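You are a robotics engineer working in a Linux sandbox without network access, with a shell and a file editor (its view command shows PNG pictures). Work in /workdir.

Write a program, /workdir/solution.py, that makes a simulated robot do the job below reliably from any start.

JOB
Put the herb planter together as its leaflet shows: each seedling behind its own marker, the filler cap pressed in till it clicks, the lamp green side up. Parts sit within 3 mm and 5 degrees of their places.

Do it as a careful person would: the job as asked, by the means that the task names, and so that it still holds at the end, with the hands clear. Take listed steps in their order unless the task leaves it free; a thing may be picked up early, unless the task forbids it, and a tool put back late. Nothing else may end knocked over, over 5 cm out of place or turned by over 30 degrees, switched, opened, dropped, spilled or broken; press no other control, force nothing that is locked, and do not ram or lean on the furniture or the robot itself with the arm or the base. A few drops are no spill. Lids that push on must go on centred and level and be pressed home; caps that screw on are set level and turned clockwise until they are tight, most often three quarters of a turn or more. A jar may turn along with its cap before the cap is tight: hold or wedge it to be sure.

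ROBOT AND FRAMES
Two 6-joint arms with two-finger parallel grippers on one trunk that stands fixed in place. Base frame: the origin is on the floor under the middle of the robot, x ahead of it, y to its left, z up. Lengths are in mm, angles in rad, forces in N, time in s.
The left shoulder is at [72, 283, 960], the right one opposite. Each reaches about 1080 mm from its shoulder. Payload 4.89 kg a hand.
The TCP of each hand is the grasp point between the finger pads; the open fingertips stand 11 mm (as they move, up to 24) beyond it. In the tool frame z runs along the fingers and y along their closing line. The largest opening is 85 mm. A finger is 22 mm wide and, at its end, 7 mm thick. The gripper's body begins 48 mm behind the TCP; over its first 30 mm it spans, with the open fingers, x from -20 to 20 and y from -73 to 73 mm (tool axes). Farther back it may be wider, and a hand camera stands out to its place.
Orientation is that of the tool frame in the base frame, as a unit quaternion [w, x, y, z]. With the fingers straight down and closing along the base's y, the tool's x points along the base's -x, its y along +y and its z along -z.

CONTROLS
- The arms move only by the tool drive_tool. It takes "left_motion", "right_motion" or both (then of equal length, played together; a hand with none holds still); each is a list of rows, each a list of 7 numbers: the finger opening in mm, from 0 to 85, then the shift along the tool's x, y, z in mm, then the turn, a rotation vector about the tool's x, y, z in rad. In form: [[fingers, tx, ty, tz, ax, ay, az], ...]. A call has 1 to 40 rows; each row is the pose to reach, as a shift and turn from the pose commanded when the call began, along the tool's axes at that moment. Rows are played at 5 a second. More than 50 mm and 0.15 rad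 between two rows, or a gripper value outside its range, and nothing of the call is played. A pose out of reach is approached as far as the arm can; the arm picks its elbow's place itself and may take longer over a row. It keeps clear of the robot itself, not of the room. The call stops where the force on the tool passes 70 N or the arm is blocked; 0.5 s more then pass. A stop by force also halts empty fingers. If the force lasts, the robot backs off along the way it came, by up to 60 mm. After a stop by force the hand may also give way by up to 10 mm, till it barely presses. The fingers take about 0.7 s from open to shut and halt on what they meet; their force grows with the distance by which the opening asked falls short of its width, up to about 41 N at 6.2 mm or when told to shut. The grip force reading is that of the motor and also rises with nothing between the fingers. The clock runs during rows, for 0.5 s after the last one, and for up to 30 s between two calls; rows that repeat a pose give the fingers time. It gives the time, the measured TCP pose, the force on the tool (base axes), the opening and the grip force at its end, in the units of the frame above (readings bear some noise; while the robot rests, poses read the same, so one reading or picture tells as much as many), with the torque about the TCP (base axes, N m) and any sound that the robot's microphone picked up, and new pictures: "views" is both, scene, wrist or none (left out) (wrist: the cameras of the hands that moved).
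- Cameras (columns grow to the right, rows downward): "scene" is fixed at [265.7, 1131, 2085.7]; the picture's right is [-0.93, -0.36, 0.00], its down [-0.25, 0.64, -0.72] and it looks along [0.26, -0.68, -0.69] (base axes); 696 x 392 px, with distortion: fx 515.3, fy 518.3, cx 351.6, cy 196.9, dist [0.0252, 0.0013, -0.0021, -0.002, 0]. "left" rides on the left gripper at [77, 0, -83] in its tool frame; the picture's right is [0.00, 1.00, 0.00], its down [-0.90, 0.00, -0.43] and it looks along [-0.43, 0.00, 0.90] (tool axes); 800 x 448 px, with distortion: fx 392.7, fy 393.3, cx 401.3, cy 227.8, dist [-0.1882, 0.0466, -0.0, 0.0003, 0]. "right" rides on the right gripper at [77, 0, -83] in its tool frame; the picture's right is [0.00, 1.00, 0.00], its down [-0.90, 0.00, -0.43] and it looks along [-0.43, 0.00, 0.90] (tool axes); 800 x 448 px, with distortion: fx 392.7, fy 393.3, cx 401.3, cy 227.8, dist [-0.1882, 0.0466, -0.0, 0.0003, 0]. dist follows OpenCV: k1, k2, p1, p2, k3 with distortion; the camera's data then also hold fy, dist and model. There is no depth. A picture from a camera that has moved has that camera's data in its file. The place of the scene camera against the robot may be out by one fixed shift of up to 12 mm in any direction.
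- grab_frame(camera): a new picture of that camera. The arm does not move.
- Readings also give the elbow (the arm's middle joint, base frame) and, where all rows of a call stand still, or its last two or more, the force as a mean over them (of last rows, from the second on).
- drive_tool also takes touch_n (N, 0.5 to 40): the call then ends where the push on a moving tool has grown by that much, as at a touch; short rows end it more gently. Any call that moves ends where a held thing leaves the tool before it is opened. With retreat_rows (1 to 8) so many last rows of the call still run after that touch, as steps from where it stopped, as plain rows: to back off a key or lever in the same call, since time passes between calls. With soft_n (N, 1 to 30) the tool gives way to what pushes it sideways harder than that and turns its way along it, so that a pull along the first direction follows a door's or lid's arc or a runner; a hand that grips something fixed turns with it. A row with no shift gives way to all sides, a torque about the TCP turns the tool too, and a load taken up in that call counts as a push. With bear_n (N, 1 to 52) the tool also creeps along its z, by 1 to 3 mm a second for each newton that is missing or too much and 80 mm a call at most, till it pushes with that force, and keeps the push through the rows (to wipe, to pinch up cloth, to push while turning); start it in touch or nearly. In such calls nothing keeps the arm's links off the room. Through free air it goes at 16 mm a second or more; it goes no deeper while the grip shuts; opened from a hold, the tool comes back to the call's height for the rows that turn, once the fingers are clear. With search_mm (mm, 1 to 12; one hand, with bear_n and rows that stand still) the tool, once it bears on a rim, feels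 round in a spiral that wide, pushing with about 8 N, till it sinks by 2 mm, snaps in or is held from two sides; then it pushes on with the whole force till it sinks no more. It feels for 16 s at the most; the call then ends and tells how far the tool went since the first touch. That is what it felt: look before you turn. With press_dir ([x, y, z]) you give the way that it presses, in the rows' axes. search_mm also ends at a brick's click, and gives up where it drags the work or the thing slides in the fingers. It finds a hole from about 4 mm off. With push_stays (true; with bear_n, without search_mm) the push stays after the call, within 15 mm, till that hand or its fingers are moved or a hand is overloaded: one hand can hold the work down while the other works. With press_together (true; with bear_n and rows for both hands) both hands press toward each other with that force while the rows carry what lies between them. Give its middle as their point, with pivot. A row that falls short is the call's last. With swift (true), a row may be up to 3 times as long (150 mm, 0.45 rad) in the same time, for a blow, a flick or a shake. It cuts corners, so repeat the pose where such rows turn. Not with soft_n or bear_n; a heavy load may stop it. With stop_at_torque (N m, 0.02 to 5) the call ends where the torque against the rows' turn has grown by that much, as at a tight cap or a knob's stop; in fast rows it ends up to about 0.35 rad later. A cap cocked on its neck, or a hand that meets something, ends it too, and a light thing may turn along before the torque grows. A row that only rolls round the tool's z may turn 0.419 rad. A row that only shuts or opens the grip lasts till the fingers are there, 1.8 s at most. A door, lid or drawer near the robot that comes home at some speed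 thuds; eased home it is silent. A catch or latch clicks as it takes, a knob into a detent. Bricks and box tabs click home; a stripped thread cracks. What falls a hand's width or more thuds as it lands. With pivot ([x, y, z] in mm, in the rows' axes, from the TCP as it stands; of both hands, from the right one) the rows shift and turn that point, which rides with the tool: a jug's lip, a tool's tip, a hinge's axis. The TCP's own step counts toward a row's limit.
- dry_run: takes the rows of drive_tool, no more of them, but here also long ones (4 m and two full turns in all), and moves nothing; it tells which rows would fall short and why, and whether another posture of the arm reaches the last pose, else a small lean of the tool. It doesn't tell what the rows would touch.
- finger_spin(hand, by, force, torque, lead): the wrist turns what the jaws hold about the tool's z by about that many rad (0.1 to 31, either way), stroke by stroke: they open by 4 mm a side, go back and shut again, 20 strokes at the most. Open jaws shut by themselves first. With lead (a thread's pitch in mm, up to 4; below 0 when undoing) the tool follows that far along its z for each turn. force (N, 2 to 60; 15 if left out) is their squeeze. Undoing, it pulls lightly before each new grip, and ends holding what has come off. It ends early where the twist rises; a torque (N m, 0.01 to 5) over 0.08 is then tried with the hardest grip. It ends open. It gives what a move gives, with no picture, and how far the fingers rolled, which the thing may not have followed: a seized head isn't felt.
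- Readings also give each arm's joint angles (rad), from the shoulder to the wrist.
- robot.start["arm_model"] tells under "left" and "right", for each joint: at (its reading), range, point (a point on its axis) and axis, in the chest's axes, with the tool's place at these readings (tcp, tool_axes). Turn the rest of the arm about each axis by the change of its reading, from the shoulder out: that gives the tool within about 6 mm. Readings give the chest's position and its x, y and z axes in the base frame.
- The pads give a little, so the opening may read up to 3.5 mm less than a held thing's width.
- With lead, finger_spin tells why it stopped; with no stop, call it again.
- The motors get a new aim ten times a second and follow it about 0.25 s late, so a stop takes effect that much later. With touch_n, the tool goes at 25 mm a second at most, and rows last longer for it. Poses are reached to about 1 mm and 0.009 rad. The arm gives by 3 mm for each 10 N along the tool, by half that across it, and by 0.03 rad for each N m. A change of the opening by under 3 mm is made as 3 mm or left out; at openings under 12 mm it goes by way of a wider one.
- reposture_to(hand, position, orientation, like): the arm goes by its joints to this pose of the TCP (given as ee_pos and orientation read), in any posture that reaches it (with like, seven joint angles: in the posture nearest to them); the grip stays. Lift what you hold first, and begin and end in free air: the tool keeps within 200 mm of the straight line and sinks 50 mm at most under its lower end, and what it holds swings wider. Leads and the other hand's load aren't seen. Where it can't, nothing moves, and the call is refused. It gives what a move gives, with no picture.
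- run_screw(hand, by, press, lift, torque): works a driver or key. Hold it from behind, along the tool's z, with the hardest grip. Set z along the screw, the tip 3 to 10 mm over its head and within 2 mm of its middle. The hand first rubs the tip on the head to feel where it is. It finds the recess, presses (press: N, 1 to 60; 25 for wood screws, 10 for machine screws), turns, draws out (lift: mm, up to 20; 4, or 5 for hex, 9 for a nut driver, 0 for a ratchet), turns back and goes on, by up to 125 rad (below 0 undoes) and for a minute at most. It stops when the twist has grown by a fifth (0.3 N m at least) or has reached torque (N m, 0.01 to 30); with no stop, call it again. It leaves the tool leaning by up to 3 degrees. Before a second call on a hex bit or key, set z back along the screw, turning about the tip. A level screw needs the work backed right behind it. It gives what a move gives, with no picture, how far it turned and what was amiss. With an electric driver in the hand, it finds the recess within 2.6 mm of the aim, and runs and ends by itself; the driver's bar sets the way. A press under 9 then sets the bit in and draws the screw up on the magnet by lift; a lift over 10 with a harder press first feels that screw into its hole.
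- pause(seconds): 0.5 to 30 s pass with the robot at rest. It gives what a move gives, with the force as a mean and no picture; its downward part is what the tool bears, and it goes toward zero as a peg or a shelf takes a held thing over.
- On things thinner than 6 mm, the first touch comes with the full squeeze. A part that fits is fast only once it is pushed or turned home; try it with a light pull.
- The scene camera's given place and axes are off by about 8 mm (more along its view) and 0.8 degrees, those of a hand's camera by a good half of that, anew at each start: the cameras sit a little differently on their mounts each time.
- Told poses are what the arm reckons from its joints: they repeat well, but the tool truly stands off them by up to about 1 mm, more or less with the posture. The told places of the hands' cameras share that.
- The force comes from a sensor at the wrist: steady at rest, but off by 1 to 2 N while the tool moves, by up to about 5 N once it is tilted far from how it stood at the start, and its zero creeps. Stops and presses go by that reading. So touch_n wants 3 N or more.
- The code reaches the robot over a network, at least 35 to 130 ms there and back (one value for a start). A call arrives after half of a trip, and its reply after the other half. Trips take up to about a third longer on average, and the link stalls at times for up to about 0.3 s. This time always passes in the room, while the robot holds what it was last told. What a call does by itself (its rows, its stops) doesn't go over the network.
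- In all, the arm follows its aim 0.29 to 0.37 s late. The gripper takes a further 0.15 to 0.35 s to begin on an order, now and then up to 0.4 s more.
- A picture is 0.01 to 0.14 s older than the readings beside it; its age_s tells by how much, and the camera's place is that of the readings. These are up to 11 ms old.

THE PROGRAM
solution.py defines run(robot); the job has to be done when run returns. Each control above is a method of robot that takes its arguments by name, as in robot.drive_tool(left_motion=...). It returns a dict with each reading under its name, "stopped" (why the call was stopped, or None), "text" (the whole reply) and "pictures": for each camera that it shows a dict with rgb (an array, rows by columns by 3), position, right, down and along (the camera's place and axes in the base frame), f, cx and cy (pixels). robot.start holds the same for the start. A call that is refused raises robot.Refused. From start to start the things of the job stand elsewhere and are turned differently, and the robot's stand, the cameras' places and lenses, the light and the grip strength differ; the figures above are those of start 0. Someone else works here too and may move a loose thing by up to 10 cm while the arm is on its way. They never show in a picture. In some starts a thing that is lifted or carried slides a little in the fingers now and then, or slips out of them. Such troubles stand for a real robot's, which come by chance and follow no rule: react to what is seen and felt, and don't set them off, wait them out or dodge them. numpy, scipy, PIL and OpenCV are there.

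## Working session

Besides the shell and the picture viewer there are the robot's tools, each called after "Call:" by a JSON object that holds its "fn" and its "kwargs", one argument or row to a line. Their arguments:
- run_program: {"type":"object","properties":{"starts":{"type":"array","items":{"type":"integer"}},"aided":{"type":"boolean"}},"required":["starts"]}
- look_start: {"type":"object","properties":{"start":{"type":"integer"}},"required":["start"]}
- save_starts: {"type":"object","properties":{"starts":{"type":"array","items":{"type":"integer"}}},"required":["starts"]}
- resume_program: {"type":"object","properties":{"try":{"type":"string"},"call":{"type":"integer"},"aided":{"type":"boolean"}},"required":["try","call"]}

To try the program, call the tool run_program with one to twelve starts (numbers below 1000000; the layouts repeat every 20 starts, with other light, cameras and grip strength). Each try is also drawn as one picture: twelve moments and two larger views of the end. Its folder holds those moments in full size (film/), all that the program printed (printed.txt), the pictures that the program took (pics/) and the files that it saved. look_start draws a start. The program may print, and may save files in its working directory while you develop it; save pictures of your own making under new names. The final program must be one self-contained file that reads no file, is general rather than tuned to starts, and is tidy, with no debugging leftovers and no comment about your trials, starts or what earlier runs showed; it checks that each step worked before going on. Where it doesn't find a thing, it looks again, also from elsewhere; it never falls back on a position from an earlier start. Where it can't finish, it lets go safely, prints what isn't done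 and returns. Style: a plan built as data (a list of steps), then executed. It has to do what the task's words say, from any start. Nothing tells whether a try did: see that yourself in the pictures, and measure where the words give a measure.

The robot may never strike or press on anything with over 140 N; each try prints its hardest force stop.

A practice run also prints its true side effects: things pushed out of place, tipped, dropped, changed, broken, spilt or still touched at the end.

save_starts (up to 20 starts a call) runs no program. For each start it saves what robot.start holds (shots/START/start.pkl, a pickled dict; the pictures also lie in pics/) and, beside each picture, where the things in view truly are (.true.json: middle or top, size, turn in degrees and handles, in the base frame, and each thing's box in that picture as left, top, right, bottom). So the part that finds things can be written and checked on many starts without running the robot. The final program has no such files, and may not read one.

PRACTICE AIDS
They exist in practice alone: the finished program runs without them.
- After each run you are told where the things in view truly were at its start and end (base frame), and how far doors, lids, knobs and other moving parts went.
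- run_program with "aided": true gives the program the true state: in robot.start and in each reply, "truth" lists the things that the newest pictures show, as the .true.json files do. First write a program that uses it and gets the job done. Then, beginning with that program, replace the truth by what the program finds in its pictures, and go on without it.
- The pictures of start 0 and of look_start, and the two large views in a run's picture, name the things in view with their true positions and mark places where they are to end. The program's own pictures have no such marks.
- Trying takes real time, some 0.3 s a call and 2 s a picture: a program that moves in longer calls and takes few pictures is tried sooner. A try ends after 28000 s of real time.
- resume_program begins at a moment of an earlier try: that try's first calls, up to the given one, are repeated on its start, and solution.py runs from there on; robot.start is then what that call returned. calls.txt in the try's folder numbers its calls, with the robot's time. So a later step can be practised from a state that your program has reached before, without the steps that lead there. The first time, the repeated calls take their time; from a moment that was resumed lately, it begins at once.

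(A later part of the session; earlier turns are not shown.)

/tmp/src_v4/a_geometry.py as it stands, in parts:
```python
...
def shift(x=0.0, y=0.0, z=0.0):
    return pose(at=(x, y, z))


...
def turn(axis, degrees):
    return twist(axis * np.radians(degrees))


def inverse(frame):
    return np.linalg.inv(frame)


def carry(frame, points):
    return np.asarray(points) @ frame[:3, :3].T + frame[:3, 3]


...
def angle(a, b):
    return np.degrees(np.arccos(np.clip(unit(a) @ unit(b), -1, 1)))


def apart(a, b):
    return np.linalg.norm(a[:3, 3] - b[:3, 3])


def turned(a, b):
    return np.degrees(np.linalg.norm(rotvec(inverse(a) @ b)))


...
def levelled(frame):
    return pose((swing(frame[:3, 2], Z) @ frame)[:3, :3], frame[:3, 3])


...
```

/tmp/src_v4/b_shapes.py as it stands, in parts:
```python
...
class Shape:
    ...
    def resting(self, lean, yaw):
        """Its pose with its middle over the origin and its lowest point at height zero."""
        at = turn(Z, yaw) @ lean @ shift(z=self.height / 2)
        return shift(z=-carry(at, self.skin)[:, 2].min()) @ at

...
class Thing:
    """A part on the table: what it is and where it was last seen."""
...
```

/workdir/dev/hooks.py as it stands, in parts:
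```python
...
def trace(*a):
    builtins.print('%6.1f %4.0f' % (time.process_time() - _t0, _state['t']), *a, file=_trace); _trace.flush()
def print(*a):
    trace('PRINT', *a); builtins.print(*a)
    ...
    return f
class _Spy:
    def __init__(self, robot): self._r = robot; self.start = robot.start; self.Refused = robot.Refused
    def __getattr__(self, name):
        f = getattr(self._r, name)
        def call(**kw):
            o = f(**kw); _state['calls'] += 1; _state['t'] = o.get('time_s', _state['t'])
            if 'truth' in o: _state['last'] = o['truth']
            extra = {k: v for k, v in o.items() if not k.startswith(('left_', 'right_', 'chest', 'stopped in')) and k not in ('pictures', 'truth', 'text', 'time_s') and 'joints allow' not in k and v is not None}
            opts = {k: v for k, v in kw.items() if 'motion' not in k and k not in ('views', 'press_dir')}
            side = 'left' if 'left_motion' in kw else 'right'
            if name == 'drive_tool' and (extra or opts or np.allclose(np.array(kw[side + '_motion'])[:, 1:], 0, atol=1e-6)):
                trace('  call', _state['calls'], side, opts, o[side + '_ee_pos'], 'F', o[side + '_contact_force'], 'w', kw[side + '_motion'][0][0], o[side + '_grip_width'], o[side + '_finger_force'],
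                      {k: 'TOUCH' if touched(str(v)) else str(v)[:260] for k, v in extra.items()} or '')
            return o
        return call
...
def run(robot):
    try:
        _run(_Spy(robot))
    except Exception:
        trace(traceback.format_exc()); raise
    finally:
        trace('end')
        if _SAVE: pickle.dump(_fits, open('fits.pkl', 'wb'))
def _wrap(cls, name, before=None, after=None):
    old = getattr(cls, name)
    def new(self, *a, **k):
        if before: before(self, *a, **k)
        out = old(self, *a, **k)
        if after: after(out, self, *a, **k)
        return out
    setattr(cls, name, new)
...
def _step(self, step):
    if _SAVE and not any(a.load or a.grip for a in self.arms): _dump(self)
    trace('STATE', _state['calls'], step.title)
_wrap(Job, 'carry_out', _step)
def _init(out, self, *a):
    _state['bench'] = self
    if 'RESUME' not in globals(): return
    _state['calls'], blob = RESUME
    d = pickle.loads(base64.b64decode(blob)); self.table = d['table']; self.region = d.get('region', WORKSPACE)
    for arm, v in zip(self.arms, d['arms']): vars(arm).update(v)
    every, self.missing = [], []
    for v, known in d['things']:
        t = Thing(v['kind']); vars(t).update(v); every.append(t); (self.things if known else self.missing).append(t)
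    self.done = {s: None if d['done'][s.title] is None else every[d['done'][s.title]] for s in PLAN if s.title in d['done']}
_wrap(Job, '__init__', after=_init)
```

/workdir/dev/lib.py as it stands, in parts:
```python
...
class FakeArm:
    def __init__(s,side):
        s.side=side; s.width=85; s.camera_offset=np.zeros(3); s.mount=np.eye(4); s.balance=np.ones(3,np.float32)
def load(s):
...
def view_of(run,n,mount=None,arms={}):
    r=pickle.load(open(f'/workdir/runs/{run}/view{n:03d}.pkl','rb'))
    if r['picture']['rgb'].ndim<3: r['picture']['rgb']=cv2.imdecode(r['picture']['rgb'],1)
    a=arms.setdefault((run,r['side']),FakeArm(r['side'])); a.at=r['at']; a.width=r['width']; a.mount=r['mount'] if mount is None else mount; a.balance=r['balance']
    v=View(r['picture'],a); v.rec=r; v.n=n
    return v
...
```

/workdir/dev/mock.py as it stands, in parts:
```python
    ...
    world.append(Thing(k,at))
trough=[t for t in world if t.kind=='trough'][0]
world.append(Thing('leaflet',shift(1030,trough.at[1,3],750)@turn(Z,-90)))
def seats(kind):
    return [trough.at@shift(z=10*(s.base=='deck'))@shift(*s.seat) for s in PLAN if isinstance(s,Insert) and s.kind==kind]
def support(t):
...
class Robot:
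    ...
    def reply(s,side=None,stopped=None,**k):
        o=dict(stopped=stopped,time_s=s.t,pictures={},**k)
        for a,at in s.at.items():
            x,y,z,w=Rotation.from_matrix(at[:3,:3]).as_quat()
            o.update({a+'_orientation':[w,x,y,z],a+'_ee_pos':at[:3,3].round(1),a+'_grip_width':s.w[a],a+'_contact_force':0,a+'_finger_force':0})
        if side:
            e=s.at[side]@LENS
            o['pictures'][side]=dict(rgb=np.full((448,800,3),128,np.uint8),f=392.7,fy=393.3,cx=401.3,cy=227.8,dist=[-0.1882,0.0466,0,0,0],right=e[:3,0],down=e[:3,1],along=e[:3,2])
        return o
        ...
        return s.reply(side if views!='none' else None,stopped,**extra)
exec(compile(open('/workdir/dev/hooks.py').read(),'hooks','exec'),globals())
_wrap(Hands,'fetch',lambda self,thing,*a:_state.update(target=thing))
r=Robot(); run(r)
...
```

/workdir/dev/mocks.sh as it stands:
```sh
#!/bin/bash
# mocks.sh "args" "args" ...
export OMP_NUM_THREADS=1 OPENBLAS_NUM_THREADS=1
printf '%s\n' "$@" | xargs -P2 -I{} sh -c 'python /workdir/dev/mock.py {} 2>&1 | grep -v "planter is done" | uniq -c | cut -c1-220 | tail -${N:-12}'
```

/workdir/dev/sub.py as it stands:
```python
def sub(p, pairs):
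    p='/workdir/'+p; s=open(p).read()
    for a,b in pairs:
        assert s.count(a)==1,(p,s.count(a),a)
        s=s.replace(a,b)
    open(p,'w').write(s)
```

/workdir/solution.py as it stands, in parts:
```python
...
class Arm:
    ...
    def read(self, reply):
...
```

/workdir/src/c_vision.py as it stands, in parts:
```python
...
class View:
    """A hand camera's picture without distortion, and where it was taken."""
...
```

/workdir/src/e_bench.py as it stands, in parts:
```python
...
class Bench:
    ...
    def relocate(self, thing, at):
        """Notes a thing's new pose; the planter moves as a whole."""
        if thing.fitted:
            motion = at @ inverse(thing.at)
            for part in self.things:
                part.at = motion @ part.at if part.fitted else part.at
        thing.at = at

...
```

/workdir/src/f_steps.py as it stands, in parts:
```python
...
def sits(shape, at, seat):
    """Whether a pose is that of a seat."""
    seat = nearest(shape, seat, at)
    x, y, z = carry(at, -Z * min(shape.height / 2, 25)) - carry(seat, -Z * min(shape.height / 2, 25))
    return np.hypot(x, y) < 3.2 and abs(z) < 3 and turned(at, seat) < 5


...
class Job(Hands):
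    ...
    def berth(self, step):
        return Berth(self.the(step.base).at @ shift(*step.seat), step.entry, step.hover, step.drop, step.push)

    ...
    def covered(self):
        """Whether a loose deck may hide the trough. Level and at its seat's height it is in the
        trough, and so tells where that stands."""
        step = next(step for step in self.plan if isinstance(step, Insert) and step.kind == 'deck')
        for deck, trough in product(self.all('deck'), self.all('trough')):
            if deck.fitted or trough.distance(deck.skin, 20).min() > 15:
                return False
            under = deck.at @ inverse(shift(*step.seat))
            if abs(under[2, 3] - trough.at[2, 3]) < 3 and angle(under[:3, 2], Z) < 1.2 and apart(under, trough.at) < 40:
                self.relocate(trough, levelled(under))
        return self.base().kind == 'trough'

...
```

```bash
cd /workdir; cat > /tmp/edit2.py <<'E'
from sub import sub
sub('src/f_steps.py',[
("""    x, y, z = carry(at, -Z * min(shape.height / 2, 25)) - carry(seat, -Z * min(shape.height / 2, 25))
    return np.hypot(x, y) < 3.2 and abs(z) < 3 and turned(at, seat) < 5
""","""    x, y, _ = carry(at - seat, -Z * min(shape.height / 2, 25))
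    return np.hypot(x, y) < 3.2 and abs(carry(at - seat, shape.skin)[:, 2]).max() < 3.6 and turned(at, seat) < 5
"""),
("""            under = deck.at @ inverse(shift(*step.seat))
            if abs(under[2, 3] - trough.at[2, 3]) < 3 and angle(under[:3, 2], Z) < 1.2 and apart(under, trough.at) < 40:
                self.relocate(trough, levelled(under))
""","""            seat = shift(z=self.berth(step).at[2, 3] - deck.at[2, 3]) @ levelled(deck.at)
            if sits(deck.shape, deck.at, seat) and apart(seat, trough.at) < 40:
                self.relocate(trough, seat @ inverse(shift(*step.seat)))
"""),
])
sub('dev/lib.py',[
("s.balance=np.ones(3,np.float32)","s.balance=np.ones(3,np.float32); s.load=None"),
("    v=View(r['picture'],a); v.rec=r","    a.load,a.hold=(Thing(r['load'][0]),r['load'][1]) if r['load'] else (None,None)\n    v=View(r['picture'],a); v.rec=r"),
])
sub('dev/mock.py',[
("trough=[t for t in world if t.kind=='trough'][0]\n","""trough=[t for t in world if t.kind=='trough'][0]
if 'cup' in opts:
    c=max((t for t in world if t.kind=='cup'),key=lambda t:t.at[0,3]); c.at=shift(*map(float,opts['cup'].split(',')),750)@c.shape.resting(turn(X,float(opts.get('cuplean',0))),float(opts.get('yaw',90)))
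"""),
("a+'_finger_force':0}","a+'_finger_force':2*bool(s.held[a])}"),
])
E
PYTHONPATH=dev python3 /tmp/edit2.py; cat shots/1/pics/*scene*.true.json | python3 -c "
import json,sys
for t in json.load(sys.stdin)['things']: print({k:v for k,v in t.items() if k in ('name','centre','size','yaw')})"; time dev/mocks.sh "1" "1 cup=1105,374" "1 cup=1125,400" "1 cup=1070,470" "1 cup=1090,300" "4 cup=1060,340 cuplean=77 yaw=30"
```

```text
{'name': 'planter trough', 'centre': [790.0, 50.0, 787.0], 'size': [300.0, 120.0, 75.0], 'yaw': -90.0}
{'name': 'water-level float', 'centre': [820.0, -370.0, 811.0], 'size': [26.0, 26.0, 106.0], 'yaw': -90.0}
{'name': 'planter deck', 'centre': [790.0, -205.0, 772.0], 'size': [300.0, 120.0, 16.0], 'yaw': 0.0}
{'name': 'net cup', 'centre': [675.0, 330.0, 785.0], 'size': [56.0, 56.0, 55.0], 'yaw': -90.0}
{'name': 'sage seedling', 'centre': [675.0, 255.0, 814.0], 'size': [35.0, 35.0, 111.0], 'yaw': -90.0}
{'name': 'sage marker', 'centre': [675.0, 410.0, 785.0], 'size': [38.0, 4.0, 50.0], 'yaw': -90.0}
{'name': 'net cup', 'centre': [750.0, 330.0, 785.0], 'size': [56.0, 56.0, 55.0], 'yaw': -90.0}
{'name': 'dill seedling', 'centre': [750.0, 255.0, 812.0], 'size': [35.0, 35.0, 108.0], 'yaw': -90.0}
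{'name': 'dill marker', 'centre': [750.0, 410.0, 785.0], 'size': [38.0, 4.0, 50.0], 'yaw': -90.0}
{'name': 'net cup', 'centre': [1014.0, 385.0, 777.0], 'size': [56.0, 56.0, 55.0], 'yaw': -29.0}
{'name': 'mint seedling', 'centre': [825.0, 255.0, 810.0], 'size': [35.0, 35.0, 104.0], 'yaw': -90.0}
{'name': 'mint marker', 'centre': [825.0, 410.0, 785.0], 'size': [38.0, 4.0, 50.0], 'yaw': -90.0}
{'name': 'lamp post', 'centre': [665.0, -370.0, 857.0], 'size': [14.0, 14.0, 199.0], 'yaw': -90.0}
{'name': 'lamp post', 'centre': [735.0, -370.0, 857.0], 'size': [14.0, 14.0, 199.0], 'yaw': -90.0}
{'name': 'grow lamp', 'centre': [790.0, -317.0, 778.0], 'size': [292.0, 36.0, 16.0], 'yaw': 0.0}
{'name': 'filler cap', 'centre': [905.0, -367.0, 767.0], 'size': [36.0, 36.0, 19.0], 'yaw': 0.0}
      1 == ['1'] ok [] robot 582 s cpu 31 s calls 277 views 110
      1 == ['1', 'cup=1105,374'] ok [] robot 674 s cpu 48 s calls 307 views 129
      1 == ['1', 'cup=1125,400'] ok [] robot 674 s cpu 44 s calls 307 views 129
      1 == ['1', 'cup=1070,470'] ok [] robot 631 s cpu 33 s calls 292 views 122
      1 == ['1', 'cup=1090,300'] ok [] robot 673 s cpu 43 s calls 307 views 129
      1 == ['4', 'cup=1060,340', 'cuplean=77', 'yaw=30'] ok [] robot 656 s cpu 41 s calls 296 views 117
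real	2m3.994s
user	4m1.324s
sys	0m1.365s
```

```bash
cd /workdir; cat > /tmp/edit3.py <<'E'
from sub import sub
sub('dev/hooks.py',[
("""            o = f(**kw); _state['calls'] += 1;""","""            key = 'left_motion' if 'left_motion' in kw else 'right_motion'
            dropping = name == 'drive_tool' and _state.get('drop') is not None and len(kw[key]) > 8
            if dropping:
                k = max(1, int(_state.pop('drop') * len(kw[key]))); kw[key] = [list(r) for r in kw[key][:k + 3]]
                for r in kw[key][k:]: r[0] = _state['wide']
            if _state['t'] - _state.setdefault('t0', self.start.get('time_s', 0)) > globals().get('LIMIT', 1e9): raise _Stop
            o = f(**kw)
            if dropping:
                o['stopped'] = 'stopped: the held thing left the tool (dev)'; trace('DROPPED at', o[key[:-6] + 'ee_pos'])
            _state['calls'] += 1;"""),
("""    except Exception:
""","""    except _Stop:
        print('dev stop')
    except Exception:
"""),
("class _Spy:","class _Stop(Exception): pass\nclass _Spy:"),
("""_wrap(Job, 'carry_out', _step)
""","""_wrap(Job, 'carry_out', _step)
def _arm_drop(self, arm, step):
    drops = globals().get('DROPS', {})
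    if 'rng' not in _state: _state['rng'] = np.random.default_rng(int(abs(arm.at[0, 3]) * 1000) + globals().get('SEED', 0)); _state['seen'] = set()
    if step in _state['seen']: return
    _state['seen'].add(step)
    spec = next((v for k, v in drops.items() if k in step.title), None)
    if spec is not None:
        _state['drop'], _state['wide'] = _state['rng'].uniform(0.05, 0.95) if spec == 'any' else spec, min(85.0, arm.width + 12.0)
_wrap(Job, 'line_up', _arm_drop)
_NAMES = {'planter trough': 'trough', 'water-level float': 'float', 'planter deck': 'deck', 'net cup': 'cup', 'lamp post': 'post', 'grow lamp': 'lamp', 'filler cap': 'cap'}
def _truth(out, self, thing):
    for t in _state.get('last') or []:
        if _NAMES.get(t['name'], t['name']) == thing.kind: trace('  TRUTH', thing.kind, t['centre'], 'tilt', t.get('tilt'), 'yaw', t.get('yaw'), 'mine', thing.middle, '%.0f' % angle(thing.at[:3, 2], Z))
_wrap(Job, 'hunt', after=_truth)
"""),
("""    trace('STATE', _state['calls'], step.title)
""","""    trace('STATE', _state['calls'], step.title)
    if globals().get('STOP', '#') in step.title: raise _Stop
"""),
])
E
PYTHONPATH=dev python3 /tmp/edit3.py; cat > build.sh <<'E'
#!/bin/bash
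# [X="python lines"] build.sh [RUN CALL]  dev build, optionally resuming from a saved state
cd /workdir; cat src/*.py dev/hooks.py > solution.py
if [ -n "$1" ]; then echo "RESUME = ($2, '$(base64 -w0 runs/$1/state$(printf %03d $2).pkl)')" >> solution.py; fi
echo "$X" >> solution.py
python -c "import ast;ast.parse(open('solution.py').read())"
E
X="LIMIT=2000" ./build.sh; dev/mocks.sh "1 slip=cup" "5 slip=deck"
```

```text
      1 MOCK put deck [821.19 -79.21 766.  ] [0. 0. 1.]
      1 deck onto the trough: the left arm was stopped: the held thing left the tool
      1 deck onto the trough: the deck has left the left hand
      1 == ['5', 'slip=deck'] ok [] robot 650 s cpu 34 s calls 296 views 118
      1 MOCK put cup [651.7  341.81 779.53] [0.41 0.88 0.22]
      1 net cup for the mint: the left arm was stopped: the held thing left the tool
      1 net cup for the mint: the cup has left the left hand
      1 == ['1', 'slip=cup'] ok [] robot 667 s cpu 52 s calls 307 views 125
```

Call:
{"fn": "run_program", "kwargs": {
  "starts": [201,216],
  "aided": true
}}

```text
start 201: the program ran to its end; ended at 858 s after 335 calls; force stops 0; side effects: herb plug mint broken; picture: runs/030_start201/film.png
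truly, at the start (base frame, mm): planter trough middle [790.0, 50.0, 787.0], turned -90.0 degrees; water-level float middle [820.0, -370.0, 811.0], turned -90.0 degrees; planter deck middle [790.0, -205.0, 772.0], turned 0.0 degrees; net cup middle [675.0, 330.0, 785.0], turned -90.0 degrees; sage seedling middle [675.0, 255.0, 814.0], turned -90.0 degrees; sage marker middle [675.0, 410.0, 785.0], turned -90.0 degrees; net cup middle [750.0, 330.0, 785.0], turned -90.0 degrees; dill seedling middle [750.0, 255.0, 812.0], turned -90.0 degrees; dill marker middle [750.0, 410.0, 785.0], turned -90.0 degrees; net cup middle [1014.0, 385.0, 777.0], turned -29.0 degrees; mint seedling middle [825.0, 255.0, 810.0], turned -90.0 degrees; mint marker middle [825.0, 410.0, 785.0], turned -90.0 degrees; lamp post middle [665.0, -370.0, 857.0], turned -90.0 degrees; lamp post middle [735.0, -370.0, 857.0], turned -90.0 degrees; grow lamp middle [790.0, -317.0, 778.0], turned 0.0 degrees; filler cap middle [905.0, -367.0, 767.0], turned 0.0 degrees
truly, at the end (base frame, mm): planter trough middle [790.0, 50.0, 787.0], turned -90.0 degrees; water-level float middle [759.0, 170.0, 809.0], turned -27.0 degrees; planter deck middle [790.0, 50.0, 827.0], turned -90.0 degrees; net cup middle [802.0, -21.0, 817.0], turned -150.0 degrees; sage seedling middle [801.0, 123.0, 850.0], turned -105.0 degrees; sage marker middle [750.0, 123.0, 836.0], turned -90.0 degrees; net cup middle [802.0, 50.0, 817.0], turned 180.0 degrees; dill seedling middle [801.0, 50.0, 848.0], turned -135.0 degrees; dill marker middle [750.0, 50.0, 836.0], turned -91.0 degrees; net cup middle [802.0, 122.0, 817.0], turned -70.0 degrees; mint seedling middle [801.0, -22.0, 846.0], turned -135.0 degrees;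 mint marker middle [750.0, -21.0, 836.0], turned -90.0 degrees; lamp post middle [802.0, 181.0, 889.0], turned -45.0 degrees; lamp post middle [802.0, -81.0, 889.0], turned -76.0 degrees; grow lamp middle [803.0, 51.0, 978.0], turned -90.0 degrees; filler cap middle [758.0, -71.0, 838.0], turned 135.0 degrees
The planter is done.

start 216: the program ran to its end; ended at 1332 s after 359 calls; force stops 0; side effects: none; picture: runs/030_start216/film.png
truly, at the start (base frame, mm): planter trough middle [790.0, 50.0, 787.0], turned -90.0 degrees; water-level float middle [820.0, -370.0, 811.0], turned -90.0 degrees; planter deck middle [790.0, -205.0, 772.0], turned 0.0 degrees; net cup middle [675.0, 330.0, 785.0], turned -90.0 degrees; sage seedling middle [675.0, 255.0, 814.0], turned -90.0 degrees; sage marker middle [675.0, 410.0, 785.0], turned -90.0 degrees; net cup middle [750.0, 330.0, 785.0], turned -90.0 degrees; dill seedling middle [750.0, 255.0, 812.0], turned -90.0 degrees; dill marker middle [750.0, 410.0, 785.0], turned -90.0 degrees; net cup middle [1019.0, 383.0, 777.0], turned 116.0 degrees; mint seedling middle [825.0, 255.0, 810.0], turned -90.0 degrees; mint marker middle [825.0, 410.0, 785.0], turned -90.0 degrees; lamp post middle [665.0, -370.0, 857.0], turned -90.0 degrees; lamp post middle [735.0, -370.0, 857.0], turned -90.0 degrees; grow lamp middle [790.0, -317.0, 778.0], turned 0.0 degrees; filler cap middle [905.0, -367.0, 767.0], turned 0.0 degrees
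truly, at the end (base frame, mm): planter trough middle [790.0, 49.0, 787.0], turned -90.0 degrees; water-level float middle [759.0, 169.0, 809.0], turned -30.0 degrees; planter deck middle [789.0, 48.0, 827.0], turned -90.0 degrees; net cup middle [800.0, -24.0, 817.0], turned -150.0 degrees; sage seedling middle [802.0, 120.0, 850.0], turned -105.0 degrees; sage marker middle [750.0, 121.0, 836.0], turned -91.0 degrees; net cup middle [802.0, 49.0, 817.0], turned 180.0 degrees; dill seedling middle [802.0, 49.0, 848.0], turned -136.0 degrees; dill marker middle [749.0, 48.0, 836.0], turned -90.0 degrees; net cup middle [802.0, 121.0, 817.0], turned 24.0 degrees; mint seedling middle [799.0, -26.0, 846.0], turned -24.0 degrees; mint marker middle [748.0, -24.0, 836.0], turned -90.0 degrees; lamp post middle [803.0, 180.0, 889.0], turned -47.0 degrees; lamp post middle [736.0, -370.0, 857.0], turned -90.0 degrees; grow lamp middle [791.0, -317.0, 778.0], turned 0.0 degrees; filler cap middle [757.0, -72.0, 838.0], turned 135.0 degrees
float into its tube: the float is not where it was
net cup for the sage: the cup is not where it was
mint seedling: the left arm was stopped in row 4 (left hand): the held thing left the tool; the commanded pose is now the measured one
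mint marker: the mint marker has slid in the fingers
right post: there is no way to grip the post
mint seedling: there is no way to grip the mint seedling
mint seedling: there is no way to grip the mint seedling
mint seedling: there is no way to grip the mint seedling
mint seedling: there is no way to grip the mint seedling
mint seedling: there is no way to grip the mint seedling
mint seedling: there is no way to grip the mint seedling
mint seedling: there is no way to grip the mint seedling
mint seedling: there is no way to grip the mint seedling
mint seedling: there is no way to grip the mint seedling
mint seedling: there is no way to grip the mint seedling
mint seedling: there is no way to grip the mint seedling
Not done: mint seedling; right post; lamp, green side up; last look at the planter
```

```bash
cd /workdir; grep -v ' view \|searched' runs/030_start201/trace.txt | cut -c1-200 | awk '/STATE.*sage seedling/{f=1} /STATE.*sage marker/{f=0} f'; grep -v ' view \|searched' runs/030_start201/trace.txt | cut -c1-200 | awk '/STATE.*deck onto/{f=1} /STATE.*net cup/{f=0} f'
```

```text
  69.1  379 STATE 122 sage seedling
  70.1  379 FETCH sage seedling [674.46 254.43 825.23] left cost 5.7 ((0, 0, -8), 0, 35, 7) tilt 0 slack 282 roll 3
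  70.3  384   fit#452 sage seedling [57] [674.61 254.22 825.29] d [ 0.16 -0.2   0.06] [ 0. -0.  0.] e0.74 c0.88 n55 
  70.3  389   call 125 left {'touch_n': 5} [674.4, 253.7, 833.8] F [0.5, -0.7, 0.8] w 47.0 47.7 0.1 
  70.3  390   call 126 left {} [674.4, 253.7, 833.9] F [0.5, -0.2, 0.8] w 47.0 47.7 0.1 
  70.4  390   fit#453 sage seedling [58] [674.5  253.93 825.24] d [-0.11 -0.3  -0.05] [ 0.  0. -0.] e0.88 c0.90 n63 
  70.4  390   fit#454 sage seedling [57, 58] [674.55 254.05 825.22] d [ 0.05  0.12 -0.01] [ 0.01 -0.    0.  ] e0.80 c0.94 n118 
  70.4  392   call 127 left {} [674.4, 253.7, 833.9] F [0.4, -0.4, 0.7] w 38.0 38.4 0.0 
  70.4  394   call 128 left {} [674.4, 253.8, 833.9] F [-0.2, -0.2, 0.7] w 34.5 34.7 0.6 
  70.4  396   call 129 left {} [674.4, 253.8, 833.8] F [0.3, -0.9, 1.9] w 31.5 31.7 2.5 
  70.6  397   fit#455 sage seedling [59] [-0.68 -0.51  8.93] d [-0.48 -0.51  0.26] [-0.09 -0.58 -0.  ] e0.76 c0.90 n54 HAND
  71.6  403   fit#491 sage seedling [60, 61] [-0.35 -0.67  9.22] d [-0.15 -0.67  0.54] [-0.29 -1.1  -0.  ] e0.83 c0.87 n110 HAND
  72.6  403   fit#527 deck [60, 61] [789.42  48.85 834.61] d [ 0.2  -0.18 -0.01] [ 0.11 -0.03  0.03] e0.91 c0.97 n270 
  72.7  405   fit#528 sage seedling [60, 62] [-0.32 -0.67  9.18] d [-0.12 -0.67  0.51] [-0.29 -1.18 -0.  ] e0.80 c0.87 n110 HAND
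  73.6  405   fit#564 deck [60, 62] [789.47  48.92 834.72] d [0.05 0.07 0.11] [ 0.11 -0.03 -0.02] e0.93 c0.97 n270 
  73.6  409   call 135 left {'touch_n': 5} [802.3, 121.7, 927.7] F [-0.2, -0.1, 0.0] w 31.5 31.7 1.9 
  73.7  414   call 139 left {'touch_n': 5} [801.5, 121.6, 918.3] F [-0.1, -0.4, -0.7] w 31.5 31.7 1.9 
  73.7  418   call 140 left {'touch_n': 5} [801.9, 121.4, 876.8] F [0.0, -0.1, 0.1] w 31.5 31.7 2.0 
  73.7  420   call 141 left {'touch_n': 5} [801.6, 121.6, 870.3] F [0.4, 0.1, 0.0] w 31.5 31.7 2.4 
  73.7  420 LOWERED sage seedling left -0.7 early 0.0 side [-0.21  0.07] tool [-0.02  0.   -1.  ] roll -3
  73.7  421   call 142 left {} [801.6, 121.6, 870.3] F [0.6, 0.5, 0.3] w 47.0 47.2 0.0 
  73.8  423   fit#565 sage seedling [63] [799.56 121.49 861.22] d [-2.14  0.66 -0.64] [-0.01  0.04  0.  ] e0.85 c0.52 n38 
  73.8  423 HUNT sage seedling [801.7  120.83 861.86]
  74.3  440   fit#566 sage seedling [64, 65, 66] [800.37 121.54 861.02] d [-1.33  0.71 -0.84] [0.12 0.87 0.  ] e0.70 c0.66 n115 
  74.4  440   fit#567 dill seedling [64, 65, 66] [749.7  254.68 825.53] d [0.04 0.3  0.24] [-0.  0. -0.] e0.77 c0.99 n169 
  74.5  440   fit#568 mint seedling [64, 65, 66] [824.59 254.57 824.94] d [ 0.28  0.13 -0.11] [ 0. -0.  0.] e0.70 c0.81 n172 
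  74.6  440   fit#569 deck [64, 65, 66] [789.51  49.19 834.89] d [0.04 0.27 0.17] [ 0.02 -0.02 -0.03] e0.96 c0.89 n408 
  74.8  440   fit#570 float [64, 65, 66] [758.23 169.71 861.94] d [0.26 0.41 1.01] [-0.47  0.31 -0.  ] e0.86 c0.96 n60 
  74.9  440   fit#571 cup [64, 65, 66] [801.22  49.02 845.11] d [-0.29 -0.12  0.21] [-0.01  0.54  0.  ] e0.81 c0.75 n200 
  75.0  440   fit#572 cup [64, 65, 66] [801.48 -22.06 845.16] d [0.26 0.8  0.29] [0.16 0.28 0.  ] e0.87 c0.74 n194 
  75.1  440   fit#573 cup [64, 65, 66] [801.4  121.65 844.93] d [-0.4   0.51 -0.  ] [-0.69 -0.04 -0.  ] e0.85 c0.78 n166 
  75.1  440 HUNTED sage seedling [800.37 121.54 861.02] [ 0.01 -0.    1.  ] []
  75.1  440   TRUTH sage seedling [801.0, 122.0, 850.0] tilt 0 yaw -105.0 mine [799.87 121.67 827.03] 1
  75.1  440 STATE 146 dill seedling
  76.0  440 FETCH dill seedling [749.7  254.68 825.53] left cost 6.3 ((0, 0, -8), 0, 35, 7) tilt 0 slack 209 roll 3
  76.1  447   fit#574 dill seedling [67] [749.96 254.22 825.54] d [ 0.26 -0.46  0.  ] [ 0. -0. -0.] e0.72 c0.97 n57 
  76.1  452   call 149 left {'touch_n': 5} [749.7, 253.9, 834.0] F [0.1, -0.3, 0.1] w 47.0 47.2 0.0 
  76.1  453   call 150 left {} [749.6, 254.2, 833.9] F [-0.1, -0.4, -0.3] w 47.0 47.2 0.0 
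  76.2  453   fit#575 dill seedling [68] [749.41 254.15 825.58] d [-0.56 -0.06  0.04] [-0. -0.  0.] e0.93 c0.98 n64 
  76.3  453   fit#576 dill seedling [67, 68] [749.96 254.23 825.29] d [ 0.55  0.08 -0.29] [ 0. -0. -0.] e0.80 c0.99 n120 
  76.3  455   call 151 left {} [749.6, 254.1, 833.9] F [0.4, -0.2, -0.3] w 38.0 38.1 0.0 
  76.3  456   call 152 left {} [749.6, 254.1, 833.9] F [0.1, -0.1, 0.1] w 34.5 34.4 0.5 
  76.3  458   call 153 left {} [749.6, 254.1, 834.2] F [0.2, -0.6, 0.8] w 31.5 31.2 2.5 
  76.4  460   fit#577 dill seedling [69] [-0.45 -0.47  9.09] d [-0.05 -0.47  0.48] [-0.25 -0.43 -0.  ] e0.81 c0.98 n54 HAND
  77.3  467   fit#613 dill seedling [70, 71] [-0.79 -0.67  9.3 ] d [-0.39 -0.67  0.68] [-0.61 -0.28 -0.  ] e0.91 c0.95 n110 HAND
  77.4  467   fit#614 deck [70, 71] [789.06  49.15 834.87] d [-0.45 -0.04 -0.03] [ 0.09 -0.04 -0.02] e0.94 c0.95 n218 
  77.5  470   call 158 left {'touch_n': 5} [801.4, 49.7, 928.7] F [-0.1, -0.1, 0.2] w 31.5 31.2 2.5 
  77.5  475   call 162 left {'touch_n': 5} [801.4, 49.9, 918.9] F [-0.7, -0.6, -0.5] w 31.5 31.2 2.1 
  77.5  478   call 163 left {'touch_n': 5} [801.2, 49.9, 876.7] F [0.3, -0.5, -0.2] w 31.5 31.2 2.4 
  77.5  480   call 164 left {'touch_n': 5} [801.6, 50.0, 871.4] F [-0.9, -0.2, 0.6] w 31.5 31.2 2.0 
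  77.5  480 LOWERED dill seedling left 0.2 early 0.0 side [ 0.52 -0.09] tool [-0.02  0.01 -1.  ] roll -28
  77.5  482   call 165 left {} [800.9, 49.7, 871.2] F [-0.7, -0.1, 0.7] w 47.0 46.7 0.1 
  77.6  484   fit#615 dill seedling [72] [799.55  50.37 862.52] d [-1.49  1.31  0.64] [-0.48  0.17 -0.  ] e0.88 c0.57 n38 
  77.6  484 STATE 166 mint seedling
  78.5  484 FETCH mint seedling [824.59 254.57 824.94] left cost 6.8 ((0, 0, -8), 0, 35, 7) tilt 0 slack 136 roll 2
  78.6  489   fit#616 mint seedling [73] [824.43 254.06 824.67] d [-0.16 -0.51 -0.27] [-0. -0.  0.] e0.80 c0.88 n57 
  78.6  494   call 169 left {'touch_n': 5} [824.6, 253.7, 833.4] F [0.1, -0.3, 0.9] w 47.0 46.7 0.2 
  78.6  495   call 170 left {} [824.6, 253.7, 833.5] F [-0.1, -0.2, 0.9] w 47.0 46.7 0.1 
  78.7  495   fit#617 mint seedling [74] [824.48 254.05 825.18] d [ 0.05 -0.01  0.51] [ 0.   -0.01 -0.  ] e0.92 c0.90 n64 
  78.8  495   fit#618 mint seedling [73, 74] [824.36 254.04 825.32] d [-0.12 -0.01  0.14] [ 0.   -0.02 -0.  ] e0.86 c0.90 n122 
  78.8  496   call 171 left {} [824.6, 253.7, 833.5] F [0.1, 0.0, 0.6] w 38.0 38.1 0.0 
  78.8  498   call 172 left {} [824.6, 253.7, 833.5] F [-0.3, 0.3, 1.0] w 34.5 35.2 0.5 
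  78.8  500   call 173 left {} [824.7, 253.6, 833.0] F [0.1, -0.3, 0.3] w 31.5 31.7 0.1 {'stopped': 'stopped in row 4 (left hand): the held thing left the tool; the commanded pose is now the measured 
  78.8  501   call 174 left {} [824.7, 253.5, 833.3] F [-0.2, -0.3, 0.6] w 31.5 32.0 1.2 
  78.9  503   fit#619 mint seedling [75] [ 0.11 -0.66  7.96] d [-0.12 -0.66 -0.21] [-0.28 -1.1  -0.  ] e0.81 c0.90 n55 HAND
  79.9  510   fit#655 mint seedling [76, 77] [-0.5  -0.56  8.01] d [-0.74 -0.56 -0.16] [-0.28 -0.18 -0.  ] e0.85 c0.91 n110 HAND
  80.0  510   fit#656 deck [76, 77] [789.17  49.28 835.09] d [0.1  0.13 0.22] [ 0.04 -0.02 -0.03] e0.98 c0.99 n168 
  80.1  511   fit#657 mint seedling [76, 78] [-0.45 -0.56  7.96] d [-0.69 -0.56 -0.22] [-0.28 -0.17 -0.  ] e0.84 c0.95 n110 HAND
  81.0  511   fit#693 deck [76, 78] [789.11  49.28 835.16] d [-0.05 -0.    0.07] [ 0.05 -0.01  0.02] e0.97 c0.99 n168 
  81.0  515   call 180 left {'touch_n': 5} [800.6, -22.2, 927.0] F [-0.4, -0.5, -0.1] w 31.5 32.0 0.1 
  81.0  521   call 184 left {'touch_n': 5} [800.7, -22.5, 917.4] F [0.7, 0.1, 0.9] w 31.5 32.0 0.1 
  81.0  524   call 185 left {'touch_n': 5} [800.5, -22.6, 875.8] F [-0.3, -0.4, 0.6] w 31.5 32.0 1.0 
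  81.0  526   call 186 left {'touch_n': 5} [800.1, -22.4, 869.8] F [-0.5, -0.3, 0.5] w 31.5 32.0 0.9 
  81.0  526 LOWERED mint seedling left -0.3 early 0.0 side [-0.81 -0.32] tool [-0.01  0.   -1.  ] roll -23
  81.0  528   call 187 left {} [800.0, -22.4, 869.8] F [-0.6, 0.0, 0.9] w 47.0 46.7 0.1 
  81.1  529   fit#694 mint seedling [79] [798.76 -23.13 862.48] d [-2.02 -0.33  0.38] [ 0.08 -0.11 -0.  ] e0.68 c0.67 n38 
  50.0  203 STATE 47 deck onto the trough
  50.0  203 FETCH deck [ 790.68 -205.24  781.4 ] right cost 8.5 ((0, -34.4, -4), 0, 51, 4.5) tilt 0 slack 172 roll -4
  50.2  207   fit#105 deck [30] [ 790.44 -205.03  781.19] d [-0.24  0.21 -0.21] [-0.   -0.04  0.02] e0.96 c0.86 n144 
  50.2  212   call 50 right {'touch_n': 5} [790.9, -239.4, 793.8] F [-0.6, 0.3, 0.5] w 62.0 62.4 0.1 
  50.2  213   call 51 right {} [790.8, -239.4, 794.0] F [-0.6, 0.4, 0.7] w 62.0 62.4 0.2 
  50.3  213   fit#106 deck [31] [ 790.25 -205.06  781.02] d [-0.18 -0.03 -0.17] [-0.   -0.05  0.01] e0.97 c0.97 n84 
  50.3  213   fit#107 deck [30, 31] [ 790.38 -205.04  781.07] d [0.13 0.02 0.05] [-0.01 -0.08 -0.01] e0.97 c0.91 n228 
  50.4  216   call 52 right {} [790.8, -239.4, 794.1] F [-1.7, 0.1, 3.4] w 0.0 50.9 41.3 
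  50.4  217   fit#108 deck [32] [ 0.36 34.88 13.05] d [-0.1   0.48  0.14] [0.05 0.05 0.26] e0.92 c0.97 n79 HAND
  50.6  224   fit#109 trough [33] [790.82  49.43 825.71] d [ 0.29 -0.58  0.04] [-0.    0.   -0.03] e0.46 c0.96 n47 
  50.8  227   fit#110 deck [34, 35] [ 0.26 35.03 13.26] d [-0.2   0.63  0.35] [-0.15 -0.    0.25] e0.75 c0.75 n156 HAND
  52.1  233   call 58 right {'touch_n': 5} [755.5, 49.9, 858.6] F [-0.3, -0.3, -1.2] w 0.0 50.9 40.9 
  52.1  239   call 62 right {'touch_n': 5} [755.3, 49.5, 849.0] F [0.1, 0.5, 0.3] w 0.0 50.9 41.0 
  52.1  241   call 63 right {'touch_n': 5} [755.4, 49.4, 849.1] F [0.5, 0.6, -1.1] w 0.0 50.9 40.9 {'stopped': 'TOUCH'}
  52.1  241 LOWERED deck left 0.1 early 0.0 side [-0.09 -0.25] tool [-0. -0. -1.] roll -115
  52.1  243   call 64 right {} [755.4, 49.4, 849.0] F [-0.5, 0.2, 0.7] w 62.0 62.1 0.0 
  52.2  244   fit#146 deck [36] [790.43  49.62 836.19] d [-0.08 -0.39  0.52] [-0.18 -0.07 -0.25] e0.97 c0.91 n145 
```

```bash
cd /workdir; grep -v ' view \|searched' runs/030_start216/trace.txt | cut -c1-200 | awk '/STATE.*mint seedling/{f=1} /STATE.*sage marker/{f=0} f' | head -50; echo ...;  grep -v ' view \|searched' runs/030_start216/trace.txt | cut -c1-200 | awk '/STATE.*right post/{f=1} f' | head -50
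```

```text
 112.9  623 STATE 183 mint seedling
 113.8  623 FETCH mint seedling [824.89 254.69 824.42] left cost 6.8 ((0, 0, -8), 0, 35, 7) tilt 0 slack 136 roll 2
 113.9  628   fit#681 mint seedling [86] [825.19 254.56 824.38] d [ 0.3  -0.13 -0.04] [-0. -0.  0.] e0.74 c0.97 n50 
 113.9  633   call 186 left {'touch_n': 5} [825.3, 254.3, 832.8] F [-0.6, 0.3, -0.1] w 47.0 46.7 0.1 
 113.9  634   call 187 left {} [825.3, 254.3, 833.0] F [-0.7, 0.3, -0.1] w 47.0 46.7 0.1 
 114.0  634   fit#682 mint seedling [87] [825.23 254.59 825.06] d [0.04 0.03 0.68] [-0.   -0.01 -0.  ] e0.90 c0.82 n62 
 114.1  634   fit#683 mint seedling [86, 87] [825.08 254.57 825.28] d [-0.15 -0.03  0.23] [-0.01 -0.01  0.  ] e0.83 c0.89 n112 
 114.1  636   call 188 left {} [825.3, 254.3, 833.0] F [-0.6, 0.1, -0.1] w 38.0 37.6 0.1 
 114.1  638   call 189 left {} [825.3, 254.2, 833.0] F [-0.8, 0.6, 0.1] w 34.5 35.0 0.1 
 114.1  640   call 190 left {} [825.3, 254.2, 833.3] F [-0.5, 0.6, 0.7] w 31.5 31.5 1.8 
 114.1  642   call 191 left {} [825.0, 254.6, 898.9] F [-0.4, 0.0, 0.0] w 31.5 31.5 1.9 {'stopped': 'stopped in row 4 (left hand): the held thing left the tool; the commanded pose is now the measured 
 114.1  642 PRINT mint seedling: the left arm was stopped in row 4 (left hand): the held thing left the tool; the commanded pose is now the measured one
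 114.1  644   call 192 left {} [825.1, 254.6, 898.8] F [-0.2, 0.0, 0.0] w 31.5 31.5 1.9 
 114.2  644   fit#684 mint seedling [88] [ 0.67 -0.66  8.68] d [ 0.47 -0.66  0.96] [-0.05 -0.59 -0.  ] e0.62 c0.90 n53 HAND
 114.6  644   SLIDE mint seedling [ 1.95 -0.52  3.33] [ 0.03 -8.85  0.  ]
 114.6  644 STATE 193 mint seedling
 115.1  652   fit#720 mint seedling [89, 90] [ 3.07 -0.64 10.59] d [ 0.26 -0.17 -0.54] [-0.    0.14 -0.  ] e0.86 c0.63 n88 HAND
 115.2  652   fit#721 deck [89, 90] [789.93  48.3  835.23] d [ 0.76 -0.    0.19] [-0.01  0.02  0.01] e0.89 c0.92 n167 
 115.2  655   call 197 left {'touch_n': 5} [802.8, -19.9, 929.1] F [-0.7, -0.1, -0.2] w 31.5 31.5 1.3 
 115.2  661   call 201 left {'touch_n': 5} [803.0, -19.7, 919.6] F [-0.8, 0.2, 0.7] w 31.5 31.5 1.9 
 115.3  664   call 202 left {'touch_n': 5} [802.8, -19.3, 877.7] F [-0.3, 0.6, 0.4] w 31.5 31.5 1.6 
 115.3  666   call 203 left {'touch_n': 5} [803.0, -19.1, 872.9] F [-0.4, 0.1, 2.8] w 31.5 31.2 2.2 
 115.3  666 LOWERED mint seedling left 0.7 early 0.0 side [0.1  0.37] tool [-0.08 -0.13 -0.99] roll 78
 115.3  668   call 204 left {} [802.8, -19.1, 872.0] F [-0.4, 0.0, 0.8] w 47.0 47.1 0.1 
 115.4  670   fit#722 mint seedling [91] [799.29 -26.28 861.73] d [-1.8  -2.45 -0.51] [ 0.14 -0.13 -0.  ] e0.81 c0.70 n36 
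 134.0  939 STATE 315 mint seedling
 142.2  939 DETOUR mint seedling inf None
 142.2  939 PRINT mint seedling: there is no way to grip the mint seedling
 142.2  939 HUNT mint seedling [798.71 -26.84 860.6 ]
 142.3  957   OFF call 316 left aim [ 500.  500. 1100.] off [1.6 0.4 1.6] [0.23 0.11 0.11]
 142.8  974   fit#847 post [131, 132, 133] [737.49 103.39 757.64] d [ 1.11 -0.02 -0.65] [-0.26  0.   -0.2 ] e0.54 c0.70 n38 
 142.9  974   fit#848 mint seedling [131, 132, 133] [799.65 -28.61 860.38] d [ 0.93 -1.78 -0.22] [-0.31 -2.03  0.04] e0.72 c0.79 n110 
 143.1  974   fit#849 deck [131, 132, 133] [790.58  46.56 834.55] d [ 1.56 -1.61 -0.09] [-0.13  0.02 -0.12] e0.56 c0.96 n373 
 143.1  974 LOSE deck [789.02  48.17 834.63]
 144.2  974   fit#850 deck [131, 132, 133] [790.48  46.76 834.59] d [ 0.63 -0.79  0.03] [-0.42 -0.24 -0.58] e0.58 c0.96 n369 
 145.8 1002   fit#858 deck [134, 135, 136] [789.18  48.04 834.66] d [-1.3   1.28  0.06] [0.34 0.46 0.17] e0.82 c0.91 n369 
 145.9 1002   fit#859 cup [131, 132, 133] [802.39  46.26 844.65] d [ 1.17 -1.71  0.04] [-0.72 -1.11  0.  ] e0.70 c0.58 n175 
 146.0 1002   fit#860 cup [131, 132, 133] [800.75 -26.63 845.19] d [ 0.05 -2.6   0.49] [-1.13 -0.59  0.01] e0.63 c0.74 n174 
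 146.1 1002   fit#861 sage seedling [131, 132, 133] [803.11 118.35 860.81] d [ 1.74 -1.77 -0.15] [-0.05  0.21 -0.  ] e0.61 c0.67 n97 
 146.2 1002   fit#862 dill seedling [131, 132, 133] [803.25  46.12 860.93] d [ 1.96 -1.87 -0.68] [ 0.24  0.35 -0.  ] e0.70 c0.72 n121 
 146.3 1002   fit#863 sage marker [131, 132, 133] [751.43 118.95 861.34] d [ 1.63 -1.41  0.62] [ 0.24 -0.28 -0.56] e0.70 c0.84 n175 
 146.4 1002   fit#864 dill marker [131, 132, 133] [750.87  46.44 860.41] d [ 1.59 -1.92 -0.4 ] [ 0.65 -0.93 -1.02] e0.60 c0.99 n174 
 146.5 1002   fit#865 mint marker [131, 132, 133] [749.73 -26.13 861.21] d [ 0.95 -2.49  0.3 ] [-0.04  0.26  0.34] e0.63 c0.99 n169 
 146.6 1002   fit#866 cap [131, 132, 133] [758.52 -73.55 848.27] d [ 1.14 -0.83 -0.67] [ 0.26  0.2  -0.  ] e0.44 c0.93 n136 
 146.7 1002   fit#867 cup [131, 132, 133] [802.71 119.24 844.13] d [ 0.98 -0.73 -0.38] [-0.67 -1.03  0.  ] e0.65 c0.72 n152 
 146.7 1002 HUNTED mint seedling [799.65 -28.61 860.38] [-0.04  0.02  1.  ] []
 146.7 1002   TRUTH mint seedling [799.0, -26.0, 846.0] tilt 0 yaw -24.0 mine [800.99 -29.41 826.42] 3
 146.7 1002 STATE 323 mint seedling
 154.9 1002 DETOUR mint seedling inf None
 154.9 1002 PRINT mint seedling: there is no way to grip the mint seedling
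...
 125.9  909 STATE 311 right post
 129.8  909 DETOUR post inf None
 129.8  909 PRINT right post: there is no way to grip the post
 129.8  909 HUNT post [736.61 101.98 762.61]
 130.4  939   fit#833 post [128, 129, 130] [736.38 103.42 758.29] d [-0.23  1.44 -4.32] [-0.22  0.   -0.1 ] e0.93 c0.70 n105 
 130.7  939   fit#834 deck [128, 129, 130] [789.02  48.17 834.63] d [-0.84  1.59 -0.92] [-0.01  0.04  0.07] e0.84 c0.77 n398 
 130.8  939   fit#835 float [128, 129, 130] [758.27 168.48 861.31] d [0.29 0.05 0.68] [-0.14  0.14  0.  ] e0.86 c0.96 n60 
 131.0  939   fit#836 cup [128, 129, 130] [801.61  48.32 844.33] d [ 0.58  0.24 -0.29] [-0.05  0.15  0.  ] e0.81 c0.68 n170 
 131.1  939   fit#837 cup [128, 129, 130] [800.   -24.81 844.36] d [-0.46 -0.89 -0.28] [-0.32  0.22  0.  ] e0.86 c0.66 n172 
 131.2  939   fit#838 sage seedling [128, 129, 130] [801.41 119.81 860.03] d [ 0.23 -0.4  -1.01] [-0.03  0.03 -0.  ] e0.71 c0.85 n102 
 131.3  939   fit#839 dill seedling [128, 129, 130] [801.9   48.47 860.32] d [ 0.86  0.39 -1.31] [-0.52  0.01  0.  ] e0.79 c0.80 n119 
 131.4  939   fit#840 mint seedling [128, 129, 130] [798.67 -26.78 860.6 ] d [-1.8  -2.86 -1.04] [-0.52 -0.36  0.  ] e0.76 c0.91 n120 
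 131.5  939   fit#841 sage marker [128, 129, 130] [749.76 120.76 860.85] d [0.16 0.27 0.2 ] [ 0.14  0.79 -0.03] e0.96 c0.78 n180 
 131.6  939   fit#842 dill marker [128, 129, 130] [749.47  47.93 860.61] d [ 0.43 -0.56 -0.05] [-0.12  0.75 -0.09] e0.87 c0.99 n182 
 131.7  939   fit#843 mint marker [128, 129, 130] [748.3  -24.65 861.14] d [-0.17 -1.14  0.46] [-0.04  0.61 -0.04] e0.93 c0.78 n182 
 131.8  939   fit#844 cap [128, 129, 130] [757.18 -72.9  847.34] d [ 0.1  -0.32 -1.34] [-0.61 -0.07  0.  ] e0.91 c0.58 n143 
 131.9  939   fit#845 cup [128, 129, 130] [801.58 120.96 844.22] d [-0.    0.88 -0.39] [-0.3   0.22  0.  ] e0.79 c0.85 n167 
 131.9  939 LOSE mint seedling [800.47 -23.92 861.64]
 134.0  939   fit#846 mint seedling [128, 129, 130] [798.71 -26.84 860.6 ] d [ 1.71  1.18 -1.23] [-1.03 -0.24  0.  ] e0.80 c0.90 n120 
 134.0  939 HUNTED post [736.38 103.42 758.29] [ 0.01  1.   -0.  ] []
 134.0  939   TRUTH post [803.0, 180.0, 889.0] tilt 0 yaw -47.0 mine [735.56   3.92 758.75] 90
 134.0  939   TRUTH post [736.0, -370.0, 857.0] tilt 0 yaw -90.0 mine [735.56   3.92 758.75] 90
 134.0  939 STATE 315 mint seedling
 142.2  939 DETOUR mint seedling inf None
 142.2  939 PRINT mint seedling: there is no way to grip the mint seedling
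 142.2  939 HUNT mint seedling [798.71 -26.84 860.6 ]
 142.3  957   OFF call 316 left aim [ 500.  500. 1100.] off [1.6 0.4 1.6] [0.23 0.11 0.11]
 142.8  974   fit#847 post [131, 132, 133] [737.49 103.39 757.64] d [ 1.11 -0.02 -0.65] [-0.26  0.   -0.2 ] e0.54 c0.70 n38 
 142.9  974   fit#848 mint seedling [131, 132, 133] [799.65 -28.61 860.38] d [ 0.93 -1.78 -0.22] [-0.31 -2.03  0.04] e0.72 c0.79 n110 
 143.1  974   fit#849 deck [131, 132, 133] [790.58  46.56 834.55] d [ 1.56 -1.61 -0.09] [-0.13  0.02 -0.12] e0.56 c0.96 n373 
 143.1  974 LOSE deck [789.02  48.17 834.63]
 144.2  974   fit#850 deck [131, 132, 133] [790.48  46.76 834.59] d [ 0.63 -0.79  0.03] [-0.42 -0.24 -0.58] e0.58 c0.96 n369 
 145.8 1002   fit#858 deck [134, 135, 136] [789.18  48.04 834.66] d [-1.3   1.28  0.06] [0.34 0.46 0.17] e0.82 c0.91 n369 
 145.9 1002   fit#859 cup [131, 132, 133] [802.39  46.26 844.65] d [ 1.17 -1.71  0.04] [-0.72 -1.11  0.  ] e0.70 c0.58 n175 
 146.0 1002   fit#860 cup [131, 132, 133] [800.75 -26.63 845.19] d [ 0.05 -2.6   0.49] [-1.13 -0.59  0.01] e0.63 c0.74 n174 
 146.1 1002   fit#861 sage seedling [131, 132, 133] [803.11 118.35 860.81] d [ 1.74 -1.77 -0.15] [-0.05  0.21 -0.  ] e0.61 c0.67 n97 
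 146.2 1002   fit#862 dill seedling [131, 132, 133] [803.25  46.12 860.93] d [ 1.96 -1.87 -0.68] [ 0.24  0.35 -0.  ] e0.70 c0.72 n121 
 146.3 1002   fit#863 sage marker [131, 132, 133] [751.43 118.95 861.34] d [ 1.63 -1.41  0.62] [ 0.24 -0.28 -0.56] e0.70 c0.84 n175 
 146.4 1002   fit#864 dill marker [131, 132, 133] [750.87  46.44 860.41] d [ 1.59 -1.92 -0.4 ] [ 0.65 -0.93 -1.02] e0.60 c0.99 n174 
 146.5 1002   fit#865 mint marker [131, 132, 133] [749.73 -26.13 861.21] d [ 0.95 -2.49  0.3 ] [-0.04  0.26  0.34] e0.63 c0.99 n169 
 146.6 1002   fit#866 cap [131, 132, 133] [758.52 -73.55 848.27] d [ 1.14 -0.83 -0.67] [ 0.26  0.2  -0.  ] e0.44 c0.93 n136 
 146.7 1002   fit#867 cup [131, 132, 133] [802.71 119.24 844.13] d [ 0.98 -0.73 -0.38] [-0.67 -1.03  0.  ] e0.65 c0.72 n152 
 146.7 1002 HUNTED mint seedling [799.65 -28.61 860.38] [-0.04  0.02  1.  ] []
 146.7 1002   TRUTH mint seedling [799.0, -26.0, 846.0] tilt 0 yaw -24.0 mine [800.99 -29.41 826.42] 3
 146.7 1002 STATE 323 mint seedling
 154.9 1002 DETOUR mint seedling inf None
 154.9 1002 PRINT mint seedling: there is no way to grip the mint seedling
 154.9 1002 HUNT mint seedling [799.65 -28.61 860.38]
 155.0 1017   OFF call 324 left aim [ 500.  500. 1100.] off [ 1.6 -0.2  1.9] [ 0.23  0.11 -0.23]
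 155.5 1035   fit#868 post [137, 138, 139] [737.81 103.38 757.49] d [ 1.43 -0.04 -0.8 ] [-0.31  0.   -0.44] e0.82 c0.70 n41 
```

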